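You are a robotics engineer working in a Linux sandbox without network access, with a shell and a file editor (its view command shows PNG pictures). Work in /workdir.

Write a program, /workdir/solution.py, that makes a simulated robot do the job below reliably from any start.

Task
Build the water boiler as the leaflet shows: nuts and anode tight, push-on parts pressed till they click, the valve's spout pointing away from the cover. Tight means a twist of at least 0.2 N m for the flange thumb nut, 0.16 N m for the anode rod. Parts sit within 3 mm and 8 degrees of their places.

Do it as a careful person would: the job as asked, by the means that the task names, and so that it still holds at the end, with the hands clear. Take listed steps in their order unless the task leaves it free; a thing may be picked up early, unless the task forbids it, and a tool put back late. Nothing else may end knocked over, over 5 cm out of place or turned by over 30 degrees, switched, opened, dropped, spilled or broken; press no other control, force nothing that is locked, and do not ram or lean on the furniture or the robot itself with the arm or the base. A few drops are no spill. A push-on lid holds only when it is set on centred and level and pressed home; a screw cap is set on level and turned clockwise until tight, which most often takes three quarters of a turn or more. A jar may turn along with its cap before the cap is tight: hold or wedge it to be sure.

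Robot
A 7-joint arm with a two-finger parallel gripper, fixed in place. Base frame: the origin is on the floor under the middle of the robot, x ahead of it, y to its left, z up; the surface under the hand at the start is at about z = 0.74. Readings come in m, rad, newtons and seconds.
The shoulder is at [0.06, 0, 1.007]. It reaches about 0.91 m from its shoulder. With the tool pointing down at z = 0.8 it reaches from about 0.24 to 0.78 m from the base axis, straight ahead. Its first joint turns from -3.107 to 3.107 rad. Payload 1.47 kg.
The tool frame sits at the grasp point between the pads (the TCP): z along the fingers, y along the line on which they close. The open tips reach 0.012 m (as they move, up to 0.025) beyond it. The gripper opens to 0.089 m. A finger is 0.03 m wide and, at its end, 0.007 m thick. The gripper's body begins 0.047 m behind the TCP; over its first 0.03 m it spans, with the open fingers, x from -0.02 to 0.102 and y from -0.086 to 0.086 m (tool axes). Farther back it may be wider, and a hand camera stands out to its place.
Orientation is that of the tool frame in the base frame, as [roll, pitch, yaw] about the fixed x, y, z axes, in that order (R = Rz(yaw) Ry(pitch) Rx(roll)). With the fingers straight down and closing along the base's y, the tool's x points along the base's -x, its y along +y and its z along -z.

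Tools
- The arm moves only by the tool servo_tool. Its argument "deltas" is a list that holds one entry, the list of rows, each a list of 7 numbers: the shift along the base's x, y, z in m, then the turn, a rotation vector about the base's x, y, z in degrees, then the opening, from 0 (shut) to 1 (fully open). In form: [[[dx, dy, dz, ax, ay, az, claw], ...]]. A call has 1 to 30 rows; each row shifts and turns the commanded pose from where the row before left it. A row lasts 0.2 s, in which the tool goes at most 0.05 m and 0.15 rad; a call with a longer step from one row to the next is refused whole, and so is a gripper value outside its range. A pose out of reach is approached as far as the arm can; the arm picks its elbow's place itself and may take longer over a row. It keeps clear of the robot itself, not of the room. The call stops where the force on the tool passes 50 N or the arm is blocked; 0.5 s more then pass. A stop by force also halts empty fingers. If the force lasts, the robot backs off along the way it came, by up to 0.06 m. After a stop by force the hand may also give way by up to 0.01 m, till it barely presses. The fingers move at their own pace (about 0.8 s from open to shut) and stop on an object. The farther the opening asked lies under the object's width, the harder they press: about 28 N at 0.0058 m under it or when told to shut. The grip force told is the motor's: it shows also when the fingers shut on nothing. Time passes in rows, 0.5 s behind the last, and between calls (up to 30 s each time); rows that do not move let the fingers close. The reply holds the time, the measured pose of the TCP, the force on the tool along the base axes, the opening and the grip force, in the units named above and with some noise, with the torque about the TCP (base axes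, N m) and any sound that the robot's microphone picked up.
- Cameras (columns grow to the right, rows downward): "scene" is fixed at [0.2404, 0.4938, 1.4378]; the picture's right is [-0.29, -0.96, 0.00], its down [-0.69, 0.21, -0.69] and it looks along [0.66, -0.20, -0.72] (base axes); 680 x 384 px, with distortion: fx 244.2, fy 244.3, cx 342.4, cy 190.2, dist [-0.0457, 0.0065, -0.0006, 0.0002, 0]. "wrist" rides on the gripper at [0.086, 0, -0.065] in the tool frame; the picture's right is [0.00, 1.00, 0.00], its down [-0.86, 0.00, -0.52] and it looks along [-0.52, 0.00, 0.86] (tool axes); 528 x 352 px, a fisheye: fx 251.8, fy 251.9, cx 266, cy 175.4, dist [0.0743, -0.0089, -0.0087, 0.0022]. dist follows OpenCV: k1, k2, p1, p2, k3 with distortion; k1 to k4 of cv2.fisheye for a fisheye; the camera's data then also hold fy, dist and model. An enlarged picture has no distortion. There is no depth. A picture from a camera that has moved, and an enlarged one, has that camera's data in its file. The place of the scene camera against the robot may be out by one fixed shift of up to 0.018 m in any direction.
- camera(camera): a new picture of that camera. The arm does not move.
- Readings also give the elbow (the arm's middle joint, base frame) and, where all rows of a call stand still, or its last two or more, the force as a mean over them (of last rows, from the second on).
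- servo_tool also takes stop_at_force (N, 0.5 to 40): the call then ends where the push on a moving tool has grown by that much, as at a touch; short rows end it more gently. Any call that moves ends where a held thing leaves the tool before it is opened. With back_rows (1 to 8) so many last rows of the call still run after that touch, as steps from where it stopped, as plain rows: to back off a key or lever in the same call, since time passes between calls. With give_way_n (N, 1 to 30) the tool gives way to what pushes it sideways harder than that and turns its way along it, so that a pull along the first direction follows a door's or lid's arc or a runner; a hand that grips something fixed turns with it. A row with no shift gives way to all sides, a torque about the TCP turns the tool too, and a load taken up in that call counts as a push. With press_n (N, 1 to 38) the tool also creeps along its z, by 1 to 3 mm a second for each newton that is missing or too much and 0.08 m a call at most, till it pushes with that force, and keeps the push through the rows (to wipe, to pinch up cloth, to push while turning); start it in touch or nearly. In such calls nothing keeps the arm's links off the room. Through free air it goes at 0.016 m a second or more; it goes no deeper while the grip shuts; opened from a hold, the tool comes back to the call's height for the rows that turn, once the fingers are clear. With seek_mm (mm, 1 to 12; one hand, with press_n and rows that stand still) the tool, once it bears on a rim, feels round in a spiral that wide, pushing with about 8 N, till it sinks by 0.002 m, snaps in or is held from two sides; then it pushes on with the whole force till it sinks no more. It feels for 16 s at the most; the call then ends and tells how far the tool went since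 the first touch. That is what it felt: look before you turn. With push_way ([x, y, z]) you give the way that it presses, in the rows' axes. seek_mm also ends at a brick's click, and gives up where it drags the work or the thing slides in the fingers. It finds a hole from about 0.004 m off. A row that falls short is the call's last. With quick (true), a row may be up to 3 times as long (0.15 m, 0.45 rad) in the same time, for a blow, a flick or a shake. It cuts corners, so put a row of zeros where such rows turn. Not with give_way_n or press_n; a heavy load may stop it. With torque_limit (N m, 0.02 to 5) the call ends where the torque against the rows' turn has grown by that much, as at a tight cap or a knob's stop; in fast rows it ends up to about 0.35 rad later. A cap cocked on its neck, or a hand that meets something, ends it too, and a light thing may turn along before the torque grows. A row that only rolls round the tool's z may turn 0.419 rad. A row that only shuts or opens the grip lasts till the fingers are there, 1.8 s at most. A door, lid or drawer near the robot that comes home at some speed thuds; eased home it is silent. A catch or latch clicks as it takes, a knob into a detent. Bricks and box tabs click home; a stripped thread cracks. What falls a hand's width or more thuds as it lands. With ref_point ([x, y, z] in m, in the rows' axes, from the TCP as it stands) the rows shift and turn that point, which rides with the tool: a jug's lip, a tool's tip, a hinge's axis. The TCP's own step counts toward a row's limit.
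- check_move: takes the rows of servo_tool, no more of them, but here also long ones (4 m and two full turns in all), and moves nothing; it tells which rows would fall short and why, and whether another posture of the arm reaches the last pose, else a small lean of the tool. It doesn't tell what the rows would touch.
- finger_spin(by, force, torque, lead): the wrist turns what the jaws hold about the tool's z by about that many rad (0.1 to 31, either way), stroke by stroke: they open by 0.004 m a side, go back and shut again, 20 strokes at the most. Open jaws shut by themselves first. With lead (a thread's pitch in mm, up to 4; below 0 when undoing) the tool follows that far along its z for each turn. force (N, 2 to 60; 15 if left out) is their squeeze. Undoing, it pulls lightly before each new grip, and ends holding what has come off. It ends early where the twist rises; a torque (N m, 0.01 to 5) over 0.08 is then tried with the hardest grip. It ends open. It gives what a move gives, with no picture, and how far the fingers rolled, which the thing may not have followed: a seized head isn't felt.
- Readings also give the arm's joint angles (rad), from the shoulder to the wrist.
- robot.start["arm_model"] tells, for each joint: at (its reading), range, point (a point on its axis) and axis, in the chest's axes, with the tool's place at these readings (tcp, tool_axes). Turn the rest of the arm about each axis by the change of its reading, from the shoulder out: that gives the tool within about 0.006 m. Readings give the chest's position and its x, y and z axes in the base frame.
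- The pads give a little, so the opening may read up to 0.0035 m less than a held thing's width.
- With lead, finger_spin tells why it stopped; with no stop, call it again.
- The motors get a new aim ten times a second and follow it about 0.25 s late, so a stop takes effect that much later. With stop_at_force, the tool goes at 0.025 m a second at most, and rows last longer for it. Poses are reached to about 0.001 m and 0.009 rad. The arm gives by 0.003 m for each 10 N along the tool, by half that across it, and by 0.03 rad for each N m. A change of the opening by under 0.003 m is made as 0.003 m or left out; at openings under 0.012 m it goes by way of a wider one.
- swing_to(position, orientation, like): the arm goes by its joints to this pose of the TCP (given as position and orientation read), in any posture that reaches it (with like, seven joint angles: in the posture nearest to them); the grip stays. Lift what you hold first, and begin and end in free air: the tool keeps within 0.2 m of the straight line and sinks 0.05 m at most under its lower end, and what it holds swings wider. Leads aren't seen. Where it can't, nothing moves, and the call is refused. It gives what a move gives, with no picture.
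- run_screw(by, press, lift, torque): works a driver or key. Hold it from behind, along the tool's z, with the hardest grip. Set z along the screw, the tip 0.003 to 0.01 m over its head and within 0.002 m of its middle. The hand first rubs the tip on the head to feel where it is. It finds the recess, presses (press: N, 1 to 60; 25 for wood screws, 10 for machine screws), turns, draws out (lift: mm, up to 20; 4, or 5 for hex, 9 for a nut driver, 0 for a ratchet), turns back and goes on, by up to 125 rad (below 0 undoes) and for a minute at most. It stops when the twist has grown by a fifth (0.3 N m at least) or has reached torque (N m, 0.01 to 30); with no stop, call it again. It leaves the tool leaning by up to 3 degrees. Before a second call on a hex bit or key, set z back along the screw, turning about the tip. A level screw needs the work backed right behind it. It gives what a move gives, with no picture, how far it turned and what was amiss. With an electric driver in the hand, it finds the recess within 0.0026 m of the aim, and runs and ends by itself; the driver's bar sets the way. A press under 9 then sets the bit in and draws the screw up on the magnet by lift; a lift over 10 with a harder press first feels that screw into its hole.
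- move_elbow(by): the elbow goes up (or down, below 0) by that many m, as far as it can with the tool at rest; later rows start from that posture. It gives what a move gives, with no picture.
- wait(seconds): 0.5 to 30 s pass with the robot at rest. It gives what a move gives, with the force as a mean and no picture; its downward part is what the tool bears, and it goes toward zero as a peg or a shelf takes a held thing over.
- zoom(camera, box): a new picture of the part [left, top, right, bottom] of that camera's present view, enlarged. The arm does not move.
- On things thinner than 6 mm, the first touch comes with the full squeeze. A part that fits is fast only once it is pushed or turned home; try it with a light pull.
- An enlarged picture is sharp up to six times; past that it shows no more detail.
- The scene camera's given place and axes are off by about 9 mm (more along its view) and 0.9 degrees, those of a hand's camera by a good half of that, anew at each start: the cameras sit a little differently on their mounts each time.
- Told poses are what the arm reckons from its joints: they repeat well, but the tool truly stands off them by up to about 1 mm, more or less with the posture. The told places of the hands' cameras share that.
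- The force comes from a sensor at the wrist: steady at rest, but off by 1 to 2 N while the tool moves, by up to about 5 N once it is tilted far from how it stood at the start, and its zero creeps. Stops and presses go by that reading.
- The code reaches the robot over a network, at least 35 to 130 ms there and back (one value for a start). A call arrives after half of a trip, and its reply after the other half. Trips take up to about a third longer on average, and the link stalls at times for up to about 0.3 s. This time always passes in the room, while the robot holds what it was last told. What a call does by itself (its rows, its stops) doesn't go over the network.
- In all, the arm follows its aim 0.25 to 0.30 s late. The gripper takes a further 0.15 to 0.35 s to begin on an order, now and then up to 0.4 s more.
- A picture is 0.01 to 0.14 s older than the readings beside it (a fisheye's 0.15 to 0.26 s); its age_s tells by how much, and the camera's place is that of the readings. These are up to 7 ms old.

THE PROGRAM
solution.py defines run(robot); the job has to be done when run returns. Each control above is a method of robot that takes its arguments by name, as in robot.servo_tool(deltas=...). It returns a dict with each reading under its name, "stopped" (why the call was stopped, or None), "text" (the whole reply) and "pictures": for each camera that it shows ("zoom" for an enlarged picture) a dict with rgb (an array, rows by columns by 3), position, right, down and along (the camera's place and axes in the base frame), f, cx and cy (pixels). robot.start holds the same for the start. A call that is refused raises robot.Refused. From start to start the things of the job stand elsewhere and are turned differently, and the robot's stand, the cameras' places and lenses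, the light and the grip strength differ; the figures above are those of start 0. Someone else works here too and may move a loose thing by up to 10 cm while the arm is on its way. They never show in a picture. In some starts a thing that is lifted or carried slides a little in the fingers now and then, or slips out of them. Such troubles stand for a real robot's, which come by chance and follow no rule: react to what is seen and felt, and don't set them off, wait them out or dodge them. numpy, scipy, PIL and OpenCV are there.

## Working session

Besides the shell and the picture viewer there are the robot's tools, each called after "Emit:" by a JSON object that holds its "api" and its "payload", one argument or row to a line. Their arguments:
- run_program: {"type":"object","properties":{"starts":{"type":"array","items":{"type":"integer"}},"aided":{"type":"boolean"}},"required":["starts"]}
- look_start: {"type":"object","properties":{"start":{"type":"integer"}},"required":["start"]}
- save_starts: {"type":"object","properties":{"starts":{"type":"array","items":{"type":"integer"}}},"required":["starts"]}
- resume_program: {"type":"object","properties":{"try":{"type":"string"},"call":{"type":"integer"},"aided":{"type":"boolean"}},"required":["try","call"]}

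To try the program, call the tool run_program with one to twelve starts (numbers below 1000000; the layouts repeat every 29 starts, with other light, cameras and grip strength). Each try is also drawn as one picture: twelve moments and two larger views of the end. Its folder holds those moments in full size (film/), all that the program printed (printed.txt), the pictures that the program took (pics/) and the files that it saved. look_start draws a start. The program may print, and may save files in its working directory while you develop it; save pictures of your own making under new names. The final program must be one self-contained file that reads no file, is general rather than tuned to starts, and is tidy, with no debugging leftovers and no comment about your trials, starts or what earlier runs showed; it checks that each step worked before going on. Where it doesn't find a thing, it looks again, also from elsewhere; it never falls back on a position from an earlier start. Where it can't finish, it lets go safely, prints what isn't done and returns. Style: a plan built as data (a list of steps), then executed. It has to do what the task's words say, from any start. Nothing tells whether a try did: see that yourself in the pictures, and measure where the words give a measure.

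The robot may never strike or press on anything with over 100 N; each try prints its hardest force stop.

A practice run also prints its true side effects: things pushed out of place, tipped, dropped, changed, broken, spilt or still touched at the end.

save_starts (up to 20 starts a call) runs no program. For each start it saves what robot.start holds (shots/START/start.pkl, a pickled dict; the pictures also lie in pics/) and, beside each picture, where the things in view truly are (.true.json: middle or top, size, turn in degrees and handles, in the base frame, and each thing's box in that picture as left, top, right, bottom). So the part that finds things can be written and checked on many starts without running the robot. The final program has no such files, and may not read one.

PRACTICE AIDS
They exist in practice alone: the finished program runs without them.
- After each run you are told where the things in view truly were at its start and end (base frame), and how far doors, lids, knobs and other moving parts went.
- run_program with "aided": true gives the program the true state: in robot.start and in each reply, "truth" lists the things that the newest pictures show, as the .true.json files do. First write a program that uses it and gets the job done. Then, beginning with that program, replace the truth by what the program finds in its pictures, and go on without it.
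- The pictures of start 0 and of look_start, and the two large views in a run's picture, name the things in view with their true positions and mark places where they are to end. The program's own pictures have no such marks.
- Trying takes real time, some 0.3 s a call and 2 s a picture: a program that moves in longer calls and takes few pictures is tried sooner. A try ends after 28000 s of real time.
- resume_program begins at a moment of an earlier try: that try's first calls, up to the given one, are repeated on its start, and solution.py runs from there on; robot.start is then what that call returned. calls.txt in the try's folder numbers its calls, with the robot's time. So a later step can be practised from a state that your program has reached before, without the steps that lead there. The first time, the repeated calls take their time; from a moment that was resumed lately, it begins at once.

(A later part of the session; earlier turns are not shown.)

```bash
cd /workdir && ./lg.sh 027 123 "=== valve" "does not sit" | grep -v "look_at" | cut -c1-190 | tail -22; echo; ./lg.sh 027 129 "fit.593. fit_held" "=== anode cap" | grep -E "fit_held|sight|foot|take\[" | cut -c1-120 | head -30; ./lg.sh 027 134 "=== anode \[" "TROUBLE" | grep -E "take\[|STUDY" | cut -c1-170; python3 trc.py 027 134 474 485 | cut -c1-120; python3 ov.py 3 0.75 027:129:579,593,606 && echo ok
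```

```text
 fit[1002] sight gasket d [-0. -0.2 -0.1] [0. 0. 0.] 0.86
 [1005] sv {'stop_at_force': 5} f [-0.3, 0.5, -4.8] w 0.03 28.0 | stopped in row 5 touch
 foot [121.1 -48.5 124.3]
 [1006] sv {'stop_at_force': 5} f [-1.3, 0.6, -3.3] w 0.03 27.1 | stopped in row 3 touch
 foot [121. -48.4 123.2]
 release[1006] foot [121. -48.4 123.2] tilt 0.1 f [-1.3 0.6 -3.3] 
 fit[1014] spout_error gasket d [-0.1 0.1 2.9] [0. 0. 0.] 0.92
 SPOUT[1015] -1.5
 [1020] sv {'stop_at_force': 5} f [-0.2, 0.6, 1.2] w 0.0 22.5 | stopped in row 11 touch
 nudge [-0. 0.1 -2.5] -> [-0.2 0.8 2.7] z 940.5
 nudge [-0. 0.2 -2.5] -> [-1.3 0.7 6.8] z 940.4
 nudge [-0.3 0.1 -2.5] -> [-1.3 0.2 10.9] z 940.1
 [1024] sv {} f [-1.7, 0.7, 15.4] w 0.0 22.1 | heard: pop 
 nudge [-0.3 0. -2.5] -> [-1.7 0.7 14.5] z 940.0
 [1025] sv {} f [-1.8, 0.3, 18.3] w 0.0 22.2 | heard: snap 
 nudge [-0.3 0.1 -2.5] -> [-1.8 0.3 17.4] z 939.6
 nudge [ 0.9 -0.6 7.8] -> [0.5 1. 4.4] z 939.1
 fit[1030] looks_home valve d [-0. -0.3 3.9] [0.5 0.2 1.2] 0.89
 LOOKS HOME valve False
 STUDY[1055] valve views 5 trust 0.92 at [ 0.438 -0.072 0.887] tilt 0 
 ON PLACE 118.4 0.9239062085563754
TROUBLE[1055] the valve does not sit as it should ['g', 'build', 'persist', '<lambda>', 'attempt']

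 fit[593] fit_held thermostat d [ 0.3 -1.3 1.1] [ 3.1 0.8 -0.7] 0.81
 fit[593] sight gasket d [-0. -0. 0.1] [-0. -0. 0.] 0.65
 foot [-70.8 0.8 138.2]
 foot [-70.8 0.8 138.2]
 foot [-70.1 -3.4 137.6]
 fit[607] fit_held thermostat d [ 0.1 -0.1 0.7] [1.9 0.7 0.1] 0.8
 fit[607] sight gasket d [-0. -0. 0.1] [-0. -0. -0.] 0.64
 foot [-69.9 -0.4 138.3]
 foot [-69.9 -0.6 138.3]
 foot [-69.6 -3.6 137.9]
 fit[621] fit_held thermostat d [ 0.2 -0.1 0.6] [3. 1.3 0.6] 0.8
 fit[621] sight gasket d [-0. -0. 0.2] [-0. -0. 0.] 0.6
 foot [-69.4 -0.4 138.1]
 foot [-69.6 -0.2 138.1]
 foot [-69.3 -4.1 137.9]
 fit[637] fit_held thermostat d [ 0.1 -0.8 0.6] [ 7.1 -0. -0.7] 0.85
 foot [299. -76.7 16.8]
 release[639] foot [299. -76.7 16.8] tilt 90.0 f [ 1.2 -0.4 -0.9] 
 take[669] thermostat at [0.601 0.021 0.759] tilt 90 lean 60 -30 roll -0.0 cost 3.6 w 37.0 53.0 grip [ 48.1 0. 101.8] 
 fit[683] fit_held thermostat d [-0.9 -1.3 -0.1] [-0.2 0.1 -0. ] 0.7
 fit[683] sight gasket d [-0.2 0.1 0.2] [-0. -0. 0.] 0.62
 foot [-70.7 -1.4 55.6]
 release[686] foot [-70.7 -1.4 55.6] tilt 0.2 f [-2.3 -2.8 -1.7] 
 take[473] anode at [ 0.274 -0.111 0.746] tilt 82 lean 60 -21 roll -0.17 cost 6.3 w 29.2 37.2 grip [19.1 0. 99.3] 
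474 1302 [ 0.233 -0.093  0.984] [ 0.46  0.59 -0.66] [-0.22 -1.31 -0.93  2.8  -0.05  1.41 -0.44] [ 0.1 -0.6 -0.8] 0.0376 
475 1304 [ 0.226 -0.126  1.129] [ 0.83  0.27 -0.49] [-0.28 -1.7  -0.69  2.73  0.01  1.27 -0.62] [ 0.5 -0.2 -0.6] 0.0376 
476 1305 [ 0.226 -0.126  1.129] [ 0.83  0.27 -0.49] [-0.4  -1.6  -0.66  2.73  0.14  1.28 -0.76] [ 0.7 -0.3 -0.5] 0.0376 
477 1306 [ 0.226 -0.126  1.129] [ 0.83  0.27 -0.49] [-0.4  -1.6  -0.66  2.73  0.14  1.28 -0.76] [ 0.6 -0.2 -0.5] 0.0376 
478 1307 [ 0.226 -0.126  1.129] [ 0.83  0.27 -0.49] [-0.4  -1.6  -0.66  2.73  0.14  1.28 -0.76] [ 0.6 -0.5 -0.7] 0.0376 
479 1309 [ 0.225 -0.126  1.011] [ 0.83  0.27 -0.49] [-0.5  -2.   -1.16  2.98 -0.39  1.37 -0.65] [ 0.3 -0.1 -0.7] 0.0376 
480 1310 [ 0.225 -0.126  1.012] [ 0.83  0.27 -0.49] [-0.5  -2.   -1.15  2.98 -0.39  1.37 -0.65] [ 0.3 -0.3 -0.8] 0.0376 
481 1310 [ 0.225 -0.126  1.012] [ 0.83  0.27 -0.49] [-0.5  -2.   -1.15  2.98 -0.39  1.37 -0.65] [ 0.3 -0.3 -0.5] 0.0376 
482 1311 [ 0.225 -0.126  1.012] [ 0.83  0.27 -0.49] [-0.5  -2.   -1.15  2.98 -0.39  1.37 -0.65] [ 0.3 -0.3 -0.6] 0.0376 
483 1312 [ 0.225 -0.126  1.012] [ 0.83  0.27 -0.49] [-0.5  -2.   -1.15  2.98 -0.39  1.37 -0.65] [ 0.5 -0.3 -0.7] 0.0376 
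484 1313 [ 0.225 -0.126  1.012] [ 0.83  0.27 -0.49] [-0.5  -2.   -1.15  2.98 -0.39  1.37 -0.65] [ 0.3 -0.3 -0.6] 0.0376 
485 1314 [ 0.225 -0.126  1.012] [ 0.83  0.27 -0.49] [-0.5  -2.   -1.15  2.98 -0.39  1.37 -0.65] [ 0.4 -0.3 -0.7] 0.0376 Traceback (most recent call last):
  File "/workdir/ov.py", line 9, in <module>
    k=int(n.rstrip('rf')); im=cv2.imread(pic(d,k)); im=cv2.resize(im,None,fx=sc,fy=sc,interpolation=cv2.INTER_AREA if sc<1 else cv2.INTER_CUBIC)
                                         ~~~^^^^^
  File "/workdir/mont.py", line 17, in pic
    return sorted(glob.glob(d+'/pics/*_zoom.png'),key=lambda f:int(os.path.basename(f).split('_')[0]))[z.index(n)]
                                                                                                       ~~~~~~~^^^
ValueError: 606 is not in list
```

```bash
cd /workdir && wc -l src/* && cat src/00_head.py src/10_solids.py src/20_parts.py
```

```text
   107 src/00_head.py
   205 src/10_solids.py
    98 src/20_parts.py
    23 src/25_colours.py
   230 src/30_fit.py
   198 src/40_arm.py
   175 src/60_find.py
   163 src/62_study.py
   186 src/65_scene.py
   195 src/70_plan.py
   212 src/75_pilot.py
   466 src/80_build.py
  2258 total
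"""Builds the water boiler of the leaflet with a 7-joint arm, a gripper and its wrist camera.

Things are found by their colours, measured by fitting their shapes to the edges in the
pictures, and measured again in the fingers before they are put in their places.
Poses are 4 x 4 matrices in metres; the sizes of shapes are written in millimetres.
"""
import copy
import functools
import itertools
from dataclasses import dataclass, field

import cv2
import numpy as np
from scipy import ndimage
from scipy.optimize import least_squares
from scipy.spatial.transform import Rotation

MM = 0.001
DEG = np.pi / 180
UP = np.array([0.0, 0.0, 1.0])
TABLE_Z = 0.74


class Trouble(Exception):
    """A step did not go as planned."""


# ---------------------------------------------------------------- poses

def unit(v):
    v = np.asarray(v, float)
    return v / (np.linalg.norm(v, axis=-1, keepdims=True) + 1e-12)


def norm(v):
    return np.linalg.norm(v, axis=-1)


def wrap(angle):
    return (angle + np.pi) % (2 * np.pi) - np.pi


def heading(v):
    return np.arctan2(v[1], v[0])


def level(angle):
    """The level unit vector with this heading."""
    return np.array([np.cos(angle), np.sin(angle), 0.0])


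def pose_of(position=(0, 0, 0), rotation=None):
    pose = np.eye(4)
    pose[:3, 3] = position
    if rotation is not None:
        pose[:3, :3] = rotation
    return pose


def shift(x=0.0, y=0.0, z=0.0):
    return pose_of((x, y, z))


def turn(x=0.0, y=0.0, z=0.0):
    return pose_of(rotation=cv2.Rodrigues(np.array([x, y, z], float))[0])


def turn_about(point, rotation_vector):
    return shift(*point) @ turn(*rotation_vector) @ shift(*-np.asarray(point))


def inverse(pose):
    return pose_of(-pose[:3, :3].T @ pose[:3, 3], pose[:3, :3].T)


def apply(pose, points):
    return np.asarray(points) @ pose[:3, :3].T + pose[:3, 3]


def turn_between(start, end):
    """The rotation vector, in the base frame, that turns one pose into the other."""
    return Rotation.from_matrix(end[:3, :3] @ start[:3, :3].T).as_rotvec()


def angle_between(a, b):
    return np.arccos(np.clip(unit(a) @ unit(b), -1, 1))


def swing_onto(a, b):
    """The smallest rotation vector that takes direction a to direction b."""
    return unit(np.cross(a, b)) * angle_between(a, b)


def tilt(pose):
    """The angle of the pose's axis from upright."""
    return angle_between(pose[:3, 2], UP)


def summit(points):
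    """The middle of the highest points."""
    return points[points[:, 2] > points[:, 2].max() - MM].mean(0)


def standing_at(x, y, z=TABLE_Z, yaw=0.0):
    return shift(x, y, z) @ turn(z=yaw)


# ---------------------------------------------------------------- solids

class Lathe:
    """A turned solid: an outline of (radius, height) corners, anticlockwise, swept round z."""

    def __init__(self, colour, outline, place=None):
        self.colour = colour
        self.place = np.eye(4) if place is None else place
        self.back = np.linalg.inv(self.place)
        self.corners = np.array(outline, float) * MM
        self.steps = np.roll(self.corners, -1, axis=0) - self.corners
        self.normals = unit(self.steps[:, ::-1] * [1, -1])
        self.radius = self.corners[:, 0].max()
        self.low, self.high = self.corners[:, 1].min(), self.corners[:, 1].max()

    def hit(self, eye, rays):
        """How far along each ray the solid is first met; inf where it is missed."""
        o, d = apply(self.back, eye), rays @ self.back[:3, :3].T
        first = np.full(len(d), np.inf)
        flat_dd, flat_od, flat_oo = d[:, 0] ** 2 + d[:, 1] ** 2, d[:, :2] @ o[:2], o[:2] @ o[:2]
        near = flat_od ** 2 >= flat_dd * (flat_oo - self.radius ** 2)
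        flat_dd, flat_od, rise = flat_dd[near], flat_od[near], d[near, 2]
        best = first[near]
        with np.errstate(all="ignore"):
            for (r, z), (dr, dz) in zip(self.corners, self.steps):
                if abs(dz) < 1e-9:
                    t = (z - o[2]) / rise
                    along = (np.sqrt(flat_oo + 2 * t * flat_od + t * t * flat_dd) - r) / dr
                elif r > 0 or r + dr > 0:
                    r0, r1 = r + dr / dz * (o[2] - z), dr / dz * rise
                    a, b = flat_dd - r1 * r1, flat_od - r0 * r1
                    root = np.sqrt(b * b - a * (flat_oo - r0 * r0))
                    t = (-b - np.sign(dz) * root) / a
                    along = (o[2] + t * rise - z) / dz
                else:
                    continue
                best = np.where((t > 0) & (along >= 0) & (along <= 1) & (t < best), t, best)
        first[near] = best
        return first

    def edges(self, eye, gap):
        """Points on the rims and outlines seen from eye, with their tangents and outward normals."""
        o = apply(self.back, eye)
        found = []
        outward = unit(self.normals + np.roll(self.normals, 1, axis=0))
        for (r, z), (dr, dz), (nr, nz), (out_r, out_z) in zip(self.corners, self.steps, self.normals, outward):
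            if r > 0:
                a = np.linspace(0, 2 * np.pi, max(10, int(2 * np.pi * r / gap)), endpoint=False)
                c, s, one = np.cos(a), np.sin(a), np.ones_like(a)
                found.append(np.c_[r * c, r * s, z * one, -s, c, 0 * one, out_r * c, out_r * s, out_z * one])
            if nr > 0.9 and abs(dz) > 2 * gap:
                cosine = (nr * r + nz * (z - o[2])) / (nr * np.hypot(o[0], o[1]) + 1e-12)
                if abs(cosine) < 0.95:
                    t = np.linspace(0, 1, int(abs(dz) / gap) + 2)[1:-1, None]
                    for side in (-1, 1):
                        out = level(heading(o) + side * np.arccos(cosine))
                        rest = np.r_[unit(dr * out + dz * UP), nr * out + nz * UP]
                        found.append(np.c_[(r + t * dr) * out + (z + t * dz) * UP, np.tile(rest, (len(t), 1))])
        return placed_edges(self.place, np.vstack(found))

    def distance(self, points):
        """Distance of points from the solid's enclosing cylinder, below zero inside."""
        p = apply(self.back, points)
        return outside(np.hypot(p[..., 0], p[..., 1]) - self.radius, np.maximum(self.low - p[..., 2], p[..., 2] - self.high))

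    def skin(self, gap):
        rings = []
        for (r, z), (dr, dz) in zip(self.corners, self.steps):
            for t in np.arange(0, 1, gap / np.hypot(dr, dz)):
                a = np.linspace(0, 2 * np.pi, 4 * (int(np.pi * (r + t * dr) / 2 / gap) + 1), endpoint=False)
                rings.append(np.c_[(r + t * dr) * np.cos(a), (r + t * dr) * np.sin(a), np.full(len(a), z + t * dz)])
        return apply(self.place, np.vstack(rings))


class Block:
    """A box between two corners whose upright edges may be rounded."""

    def __init__(self, colour, low, high, rounding=0.0, place=None):
        self.colour = colour
        low, high = np.array(low, float) * MM, np.array(high, float) * MM
        self.place = (np.eye(4) if place is None else place) @ shift(*(low + high) / 2)
        self.back = inverse(self.place)
        self.half, self.rounding = np.abs(high - low) / 2, rounding * MM
        arc = np.linspace(0, np.pi / 2, 5) if rounding else [0.0]
        self.corners = np.array([np.sign(level((k + 0.5) * np.pi / 2))[:2] * (self.half[:2] - self.rounding)
                                 + self.rounding * level(a + k * np.pi / 2)[:2] for k in range(4) for a in arc])
        self.steps = np.roll(self.corners, -1, axis=0) - self.corners
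        self.normals = np.c_[unit(self.steps[:, ::-1] * [1, -1]), np.zeros(len(self.steps))]
        self.faces = np.vstack([self.normals, UP, -UP])
        self.offsets = np.r_[(self.normals[:, :2] * self.corners).sum(1), self.half[2], self.half[2]]

    def hit(self, eye, rays):
        o, d = apply(self.back, eye), rays @ self.back[:3, :3].T
        rate = d @ self.faces.T + 1e-15
        t = (self.offsets - self.faces @ o) / rate
        enter, leave = np.where(rate < 0, t, -np.inf).max(1), np.where(rate > 0, t, np.inf).min(1)
        return np.where((enter < leave) & (enter > 0), enter, np.inf)

    def edges(self, eye, gap):
        found = []

        def line(start, step, out):
            t = np.linspace(0, 1, max(1, int(norm(step) / gap)) + 2)[1:-1, None]
            found.append(np.c_[start + t * step, np.tile(np.r_[unit(step), unit(out)], (len(t), 1))])

        for k, (corner, step) in enumerate(zip(self.corners, self.steps)):
            for side in (-1, 1):
                line(np.r_[corner, side * self.half[2]], np.r_[step, 0], self.normals[k] + side * UP)
            if not self.rounding:
                line(np.r_[corner, -self.half[2]], 2 * self.half[2] * UP, self.normals[k] + self.normals[k - 1])
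        return placed_edges(self.place, np.vstack(found))

    def distance(self, points):
        p = np.abs(apply(self.back, points)) - self.half
        return outside(outside(p[..., 0] + self.rounding, p[..., 1] + self.rounding) - self.rounding, p[..., 2])

    def skin(self, gap):
        axes = [np.linspace(-h, h, int(np.ceil(2 * h / gap)) + 1) for h in self.half]
        grid = np.stack(np.meshgrid(*axes), -1).reshape(-1, 3)
        return apply(self.place, grid[(np.abs(grid) > self.half - 1e-9).any(1)])


def outside(a, b):
    """Signed distance from the corner region where both a and b are below zero."""
    return np.hypot(np.maximum(a, 0), np.maximum(b, 0)) + np.minimum(np.maximum(a, b), 0)


def placed_edges(pose, edges):
    return np.c_[apply(pose, edges[:, :3]), edges[:, 3:6] @ pose[:3, :3].T, edges[:, 6:] @ pose[:3, :3].T]


def rod(colour, radius, low, high, place=None, bevel=(0, 0)):
    """A cylinder, bevelled at its foot and top by the two sizes of bevel."""
    foot = [(radius - bevel[0], low), (radius, low + bevel[0])] if bevel[0] else [(radius, low)]
    top = [(radius, high - bevel[1]), (radius - bevel[1], high)] if bevel[1] else [(radius, high)]
    return Lathe(colour, [(0, low), *foot, *top, (0, high)], place)


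def tube(colour, bore, radius, low, high, place=None, bevel=(0, 0)):
    """A ring whose bore is bevelled at its foot and top by the two sizes of bevel."""
    foot = [(bore, low + bevel[0]), (bore + bevel[0], low)] if bevel[0] else [(bore, low)]
    top = [(bore + bevel[1], high), (bore, high - bevel[1])] if bevel[1] else [(bore, high)]
    return Lathe(colour, [*foot, (radius, low), (radius, high), *top], place)


def cup(colour, bore, depth, radius, high, bevel):
    """A cap that is open at its foot; its mouth and its top are bevelled by the two sizes of bevel."""
    return Lathe(colour, [(0, depth), (bore, depth), (bore, bevel[0]), (bore + bevel[0], 0), (radius, 0),
                          (radius, high - bevel[1]), (radius - bevel[1], high), (0, high)])


def hole(radius, height, place=None, colour="hole"):
    """The mouth of a hole in a top face."""
    return Lathe(colour, [(0, height - 0.1), (radius, height + 0.05), (0, height + 0.05)], place)


def at(x, y, z=0.0):
    return shift(x * MM, y * MM, z * MM)


class Shape:
    """Solids that make up one rigid thing."""

    def __init__(self, *solids):
        self.solids = solids
        self.skins = [s.skin(max(3 * MM, 0.1 * np.ptp(s.skin(0.05), axis=0).max())) for s in solids]
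        self.skin = np.vstack(self.skins)
        self.middle = (self.skin.min(0) + self.skin.max(0)) / 2
        self.reach = norm(self.skin - self.middle).max()
        self.is_round = all(isinstance(s, Lathe) and np.allclose(s.place, np.eye(4)) for s in solids)

    def cast(self, pose, eye, rays):
        """For rays from eye: how far the first solid is, and its index (-1 where none is met)."""
        eye, rays = apply(inverse(pose), eye), rays @ pose[:3, :3]
        far, which = np.full(len(rays), np.inf), np.full(len(rays), -1)
        near = norm(np.cross(rays, self.middle - eye)) < self.reach * 1.02
        if near.any():
            hits = np.array([s.hit(eye, rays[near]) for s in self.solids])
            far[near] = hits.min(0)
            which[near] = np.where(np.isfinite(hits.min(0)), hits.argmin(0), -1)
        return far, which

    def from_above(self, pose, places):
        """The height of the top over each (x, y), and the index of the solid there; 0 and -1 beside the shape."""
        eye = apply(pose, self.middle) + 30 * UP
        rays = unit(np.c_[places, np.full(len(places), pose[2, 3])] - eye)
        far, which = self.cast(pose, eye, rays)
        return np.where(which < 0, 0, eye[2] + np.minimum(far, 99) * rays[:, 2]), which

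    def joined(self, other, pose):
        """This shape with another one fixed to it."""
        added = [copy.copy(solid) for solid in other.solids]
        for solid in added:
            solid.place, solid.back = pose @ solid.place, solid.back @ inverse(pose)
        return Shape(*self.solids, *added)

    def edges(self, pose, eye, gap):
        eye = apply(inverse(pose), eye)
        return placed_edges(pose, np.vstack([s.edges(eye, gap) for s in self.solids]))

    def distance(self, pose, points):
        points = apply(inverse(pose), points)
        return np.min([s.distance(points) for s in self.solids], axis=0)


# ---------------------------------------------------------------- the hand

def tip_depth(width):
    """How far the finger tips reach beyond the TCP; they swing on an arc as they close."""
    return np.sqrt(0.055 ** 2 - (width / 2 - 0.009) ** 2) - 0.0299


def hand_solids(width):
    """The fingers, knuckles, body, camera and wrist in the tool frame, at an opening."""
    half, tip = width / MM / 2, tip_depth(width) / MM
    solids = []
    for s in (-1, 1):
        solids += [Block("finger", (-16.2, s * (half - 0.2), tip - 43), (16.2, s * (half + 7.2), tip + 0.2)),
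                   Block("finger", (-10, s * half, tip - 43), (10, s * (half + 14), tip - 9)),
                   Block("link", (-15, s * (half + 1), tip - 75), (15, s * (half + 21), tip - 39)),
                   Block("link", (-10, s * (half + 10), -85), (10, s * (half + 35), tip - 50)),
                   Block("link", (-9, s * 50, -90), (9, s * (half * 0.65 + 58), tip - 62))]
    return solids + [Block("body", (-20, -52, -100), (32, 52, -47)), Block("body", (-38, -52, -190), (38, 52, -100)),
                     Block("body", (-58, -19, -122), (-30, 19, -82)), Block("unseen", (38, -8, -130), (80, 8, -90)),
                     Block("unseen", (72, -17, -102), (112, 17, -62)), rod("unseen", 43, -300, -190)]


class Hand:
    """The hand at an opening: what its camera sees of it, and points on its tips, fingers and the rest."""

    def __init__(self, width):
        solids = hand_solids(width)
        self.shape = Shape(*[s for s in solids if s.colour != "unseen"])
        self.fingers = np.vstack([s.skin(4 * MM) for s in solids if s.colour == "finger"])
        self.rest = np.vstack([s.skin(11 * MM) for s in solids if s.colour != "finger"])
        self.tips = np.array([(x, side * (width / 2 + y), tip_depth(width))
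                              for x in np.linspace(-16, 16, 9) * MM for y in (0, 7 * MM) for side in (-1, 1)])


def hand_at(width, known=functools.lru_cache(maxsize=200)(Hand)):
    return known(round(2 * width / MM) * MM / 2)


# ---------------------------------------------------------------- the things on the table

FLANGE, ANODE_BOSS, LAMP_HOLDER, HOT_PIPE, COLD_PIPE = (-70, 0), (52, 20), (52, -60), (122, 50), (122, -50)
BOLT_SQUARE = [(-42, -42), (42, 42), (-42, 42), (42, -42)]
STUDS = [(FLANGE[0] + x, FLANGE[1] + y) for x, y in BOLT_SQUARE]

SHAPES = {
    "tank": Shape(
        Block("white", (-160, -90, 0), (160, 90, 100), 24.7), hole(20.7, 100, at(*FLANGE)),
        tube("steel", 30.9, 33.8, 100.15, 105, at(*FLANGE)),
        tube("steel", 8.4, 13.9, 100.15, 107, at(*ANODE_BOSS)), hole(8.3, 106.8, at(*ANODE_BOSS)),
        tube("black", 7, 9.9, 100.15, 110, at(*LAMP_HOLDER)), hole(6.9, 109.8, at(*LAMP_HOLDER), "black"),
        *[rod("copper", 9.9, 100.15, 134, at(*pipe), (0, 1.6)) for pipe in (HOT_PIPE, COLD_PIPE)],
        *[rod("steel", 6.8, 100.15, 112.3, at(*stud)) for stud in STUDS],
        *[rod("steel", 3.95, 112.45, 144, at(*stud), (0, 1)) for stud in STUDS]),
    "gasket": Shape(tube("black", 21.55, 28.9, 0, 12, None, (0, 1.9))),
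    "element": Shape(
        Block("steel", (-56, -56, 69.3), (56, 56, 72.3)), rod("copper", 17, 0, 69.1), rod("brass", 16.9, 72.45, 94.3),
        hole(3.7, 94.3), *[hole(4.8, 72.3, at(*bolt)) for bolt in BOLT_SQUARE]),
    "bush": Shape(tube("brown", 4.9, 8.85, 0.3, 12)),
    "nut": Shape(tube("brass", 4.4, 13.3, 4.4, 14), tube("brass", 4.4, 8, 0, 4.25), hole(4.3, 13.8)),
    "anode": Shape(rod("zinc", 7.5, 0, 76, None, (1.5, 0)), rod("brass", 14.6, 76.15, 89)),
    "thermostat": Shape(rod("copper", 3, 0, 85, None, (1, 0)), rod("grey", 18.5, 85.15, 105, None, (0, 1)),
                        rod("steel", 3.7, 105.15, 137, None, (0, 0.8))),
    "anode cap": Shape(cup("green", 15.3, 23, 19, 26, (1.5, 1.8))),
    "cover": Shape(Block("grey", (-62.8, -62.8, 0), (62.8, 62.8, 64.5)), rod("grey", 24, 64.65, 78), hole(5.6, 78)),
    "lamp": Shape(rod("black", 5.5, 0, 10, None, (1, 0)), rod("orange", 8.8, 10.15, 25, None, (0, 3))),
    "knob": Shape(cup("black", 4, 11, 17.1, 18, (1.8, 2.7))),
    "blue collar": Shape(tube("blue", 10.8, 18, 0, 11, None, (0.9, 1))),
    "red collar": Shape(tube("red", 10.8, 18, 0, 11, None, (0.9, 1))),
    "pipe cap": Shape(cup("white", 10.3, 19, 15.1, 26, (2, 3))),
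    "valve": Shape(rod("brass", 15, 0, 42, None, (0, 1.5)), rod("black", 10.9, 42.15, 56, None, (0, 2)),
                   rod("brass", 4.4, 14, 30, at(0, 0, 31.5) @ turn(y=90 * DEG))),
    "rack": Shape(Block("wood", (-89, -27.5, 0), (89, 27.5, 90)),
                  hole(3.5, 90, at(-59.4, 0)), hole(8, 90, at(5.4, 0)), hole(6, 90, at(62.4, 0))),
    "stand": Shape(Block("wood", (-50, -50, 0), (50, 50, 75)), hole(20, 75)),
    "leaflet": Shape(Block("white", (0, -211, 0), (1.5, 211, 300), place=turn(y=25 * DEG)),
                     Block("table", (-14, -211, 0), (-0.5, 211, 0.1))),
}

# How a thing can lie: the angle of its axis from upright and its roll about that axis, in degrees.
UPRIGHT, UPSIDE_DOWN, ON_SIDE = (0, 0), (180, 0), (90, 0)
RESTS = {
    "element": [UPRIGHT, (60.5, 0), (150.6, 0), UPSIDE_DOWN],
    "anode": [(84.6, 0), UPSIDE_DOWN],
    "thermostat": [ON_SIDE, (79.7, 0)],
    "valve": [(90, 70), (90, -70), UPRIGHT, UPSIDE_DOWN],
    **dict.fromkeys(["nut", "anode cap", "cover", "lamp", "knob", "pipe cap"], [UPRIGHT, ON_SIDE, UPSIDE_DOWN]),
    **dict.fromkeys(["gasket", "bush", "blue collar", "red collar"], [UPRIGHT, ON_SIDE]),
    **dict.fromkeys(["tank", "rack", "stand", "leaflet"], [UPRIGHT]),
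}


def resting(shape, rest):
    """The pose of a thing that lies in this way on the plane z = 0, with its middle over the origin."""
    pose = turn(y=rest[0] * DEG) @ turn(z=rest[1] * DEG)
    middle = apply(pose, shape.middle * UP)
    return shift(-middle[0], -middle[1], -apply(pose, shape.skin)[:, 2].min()) @ pose
```

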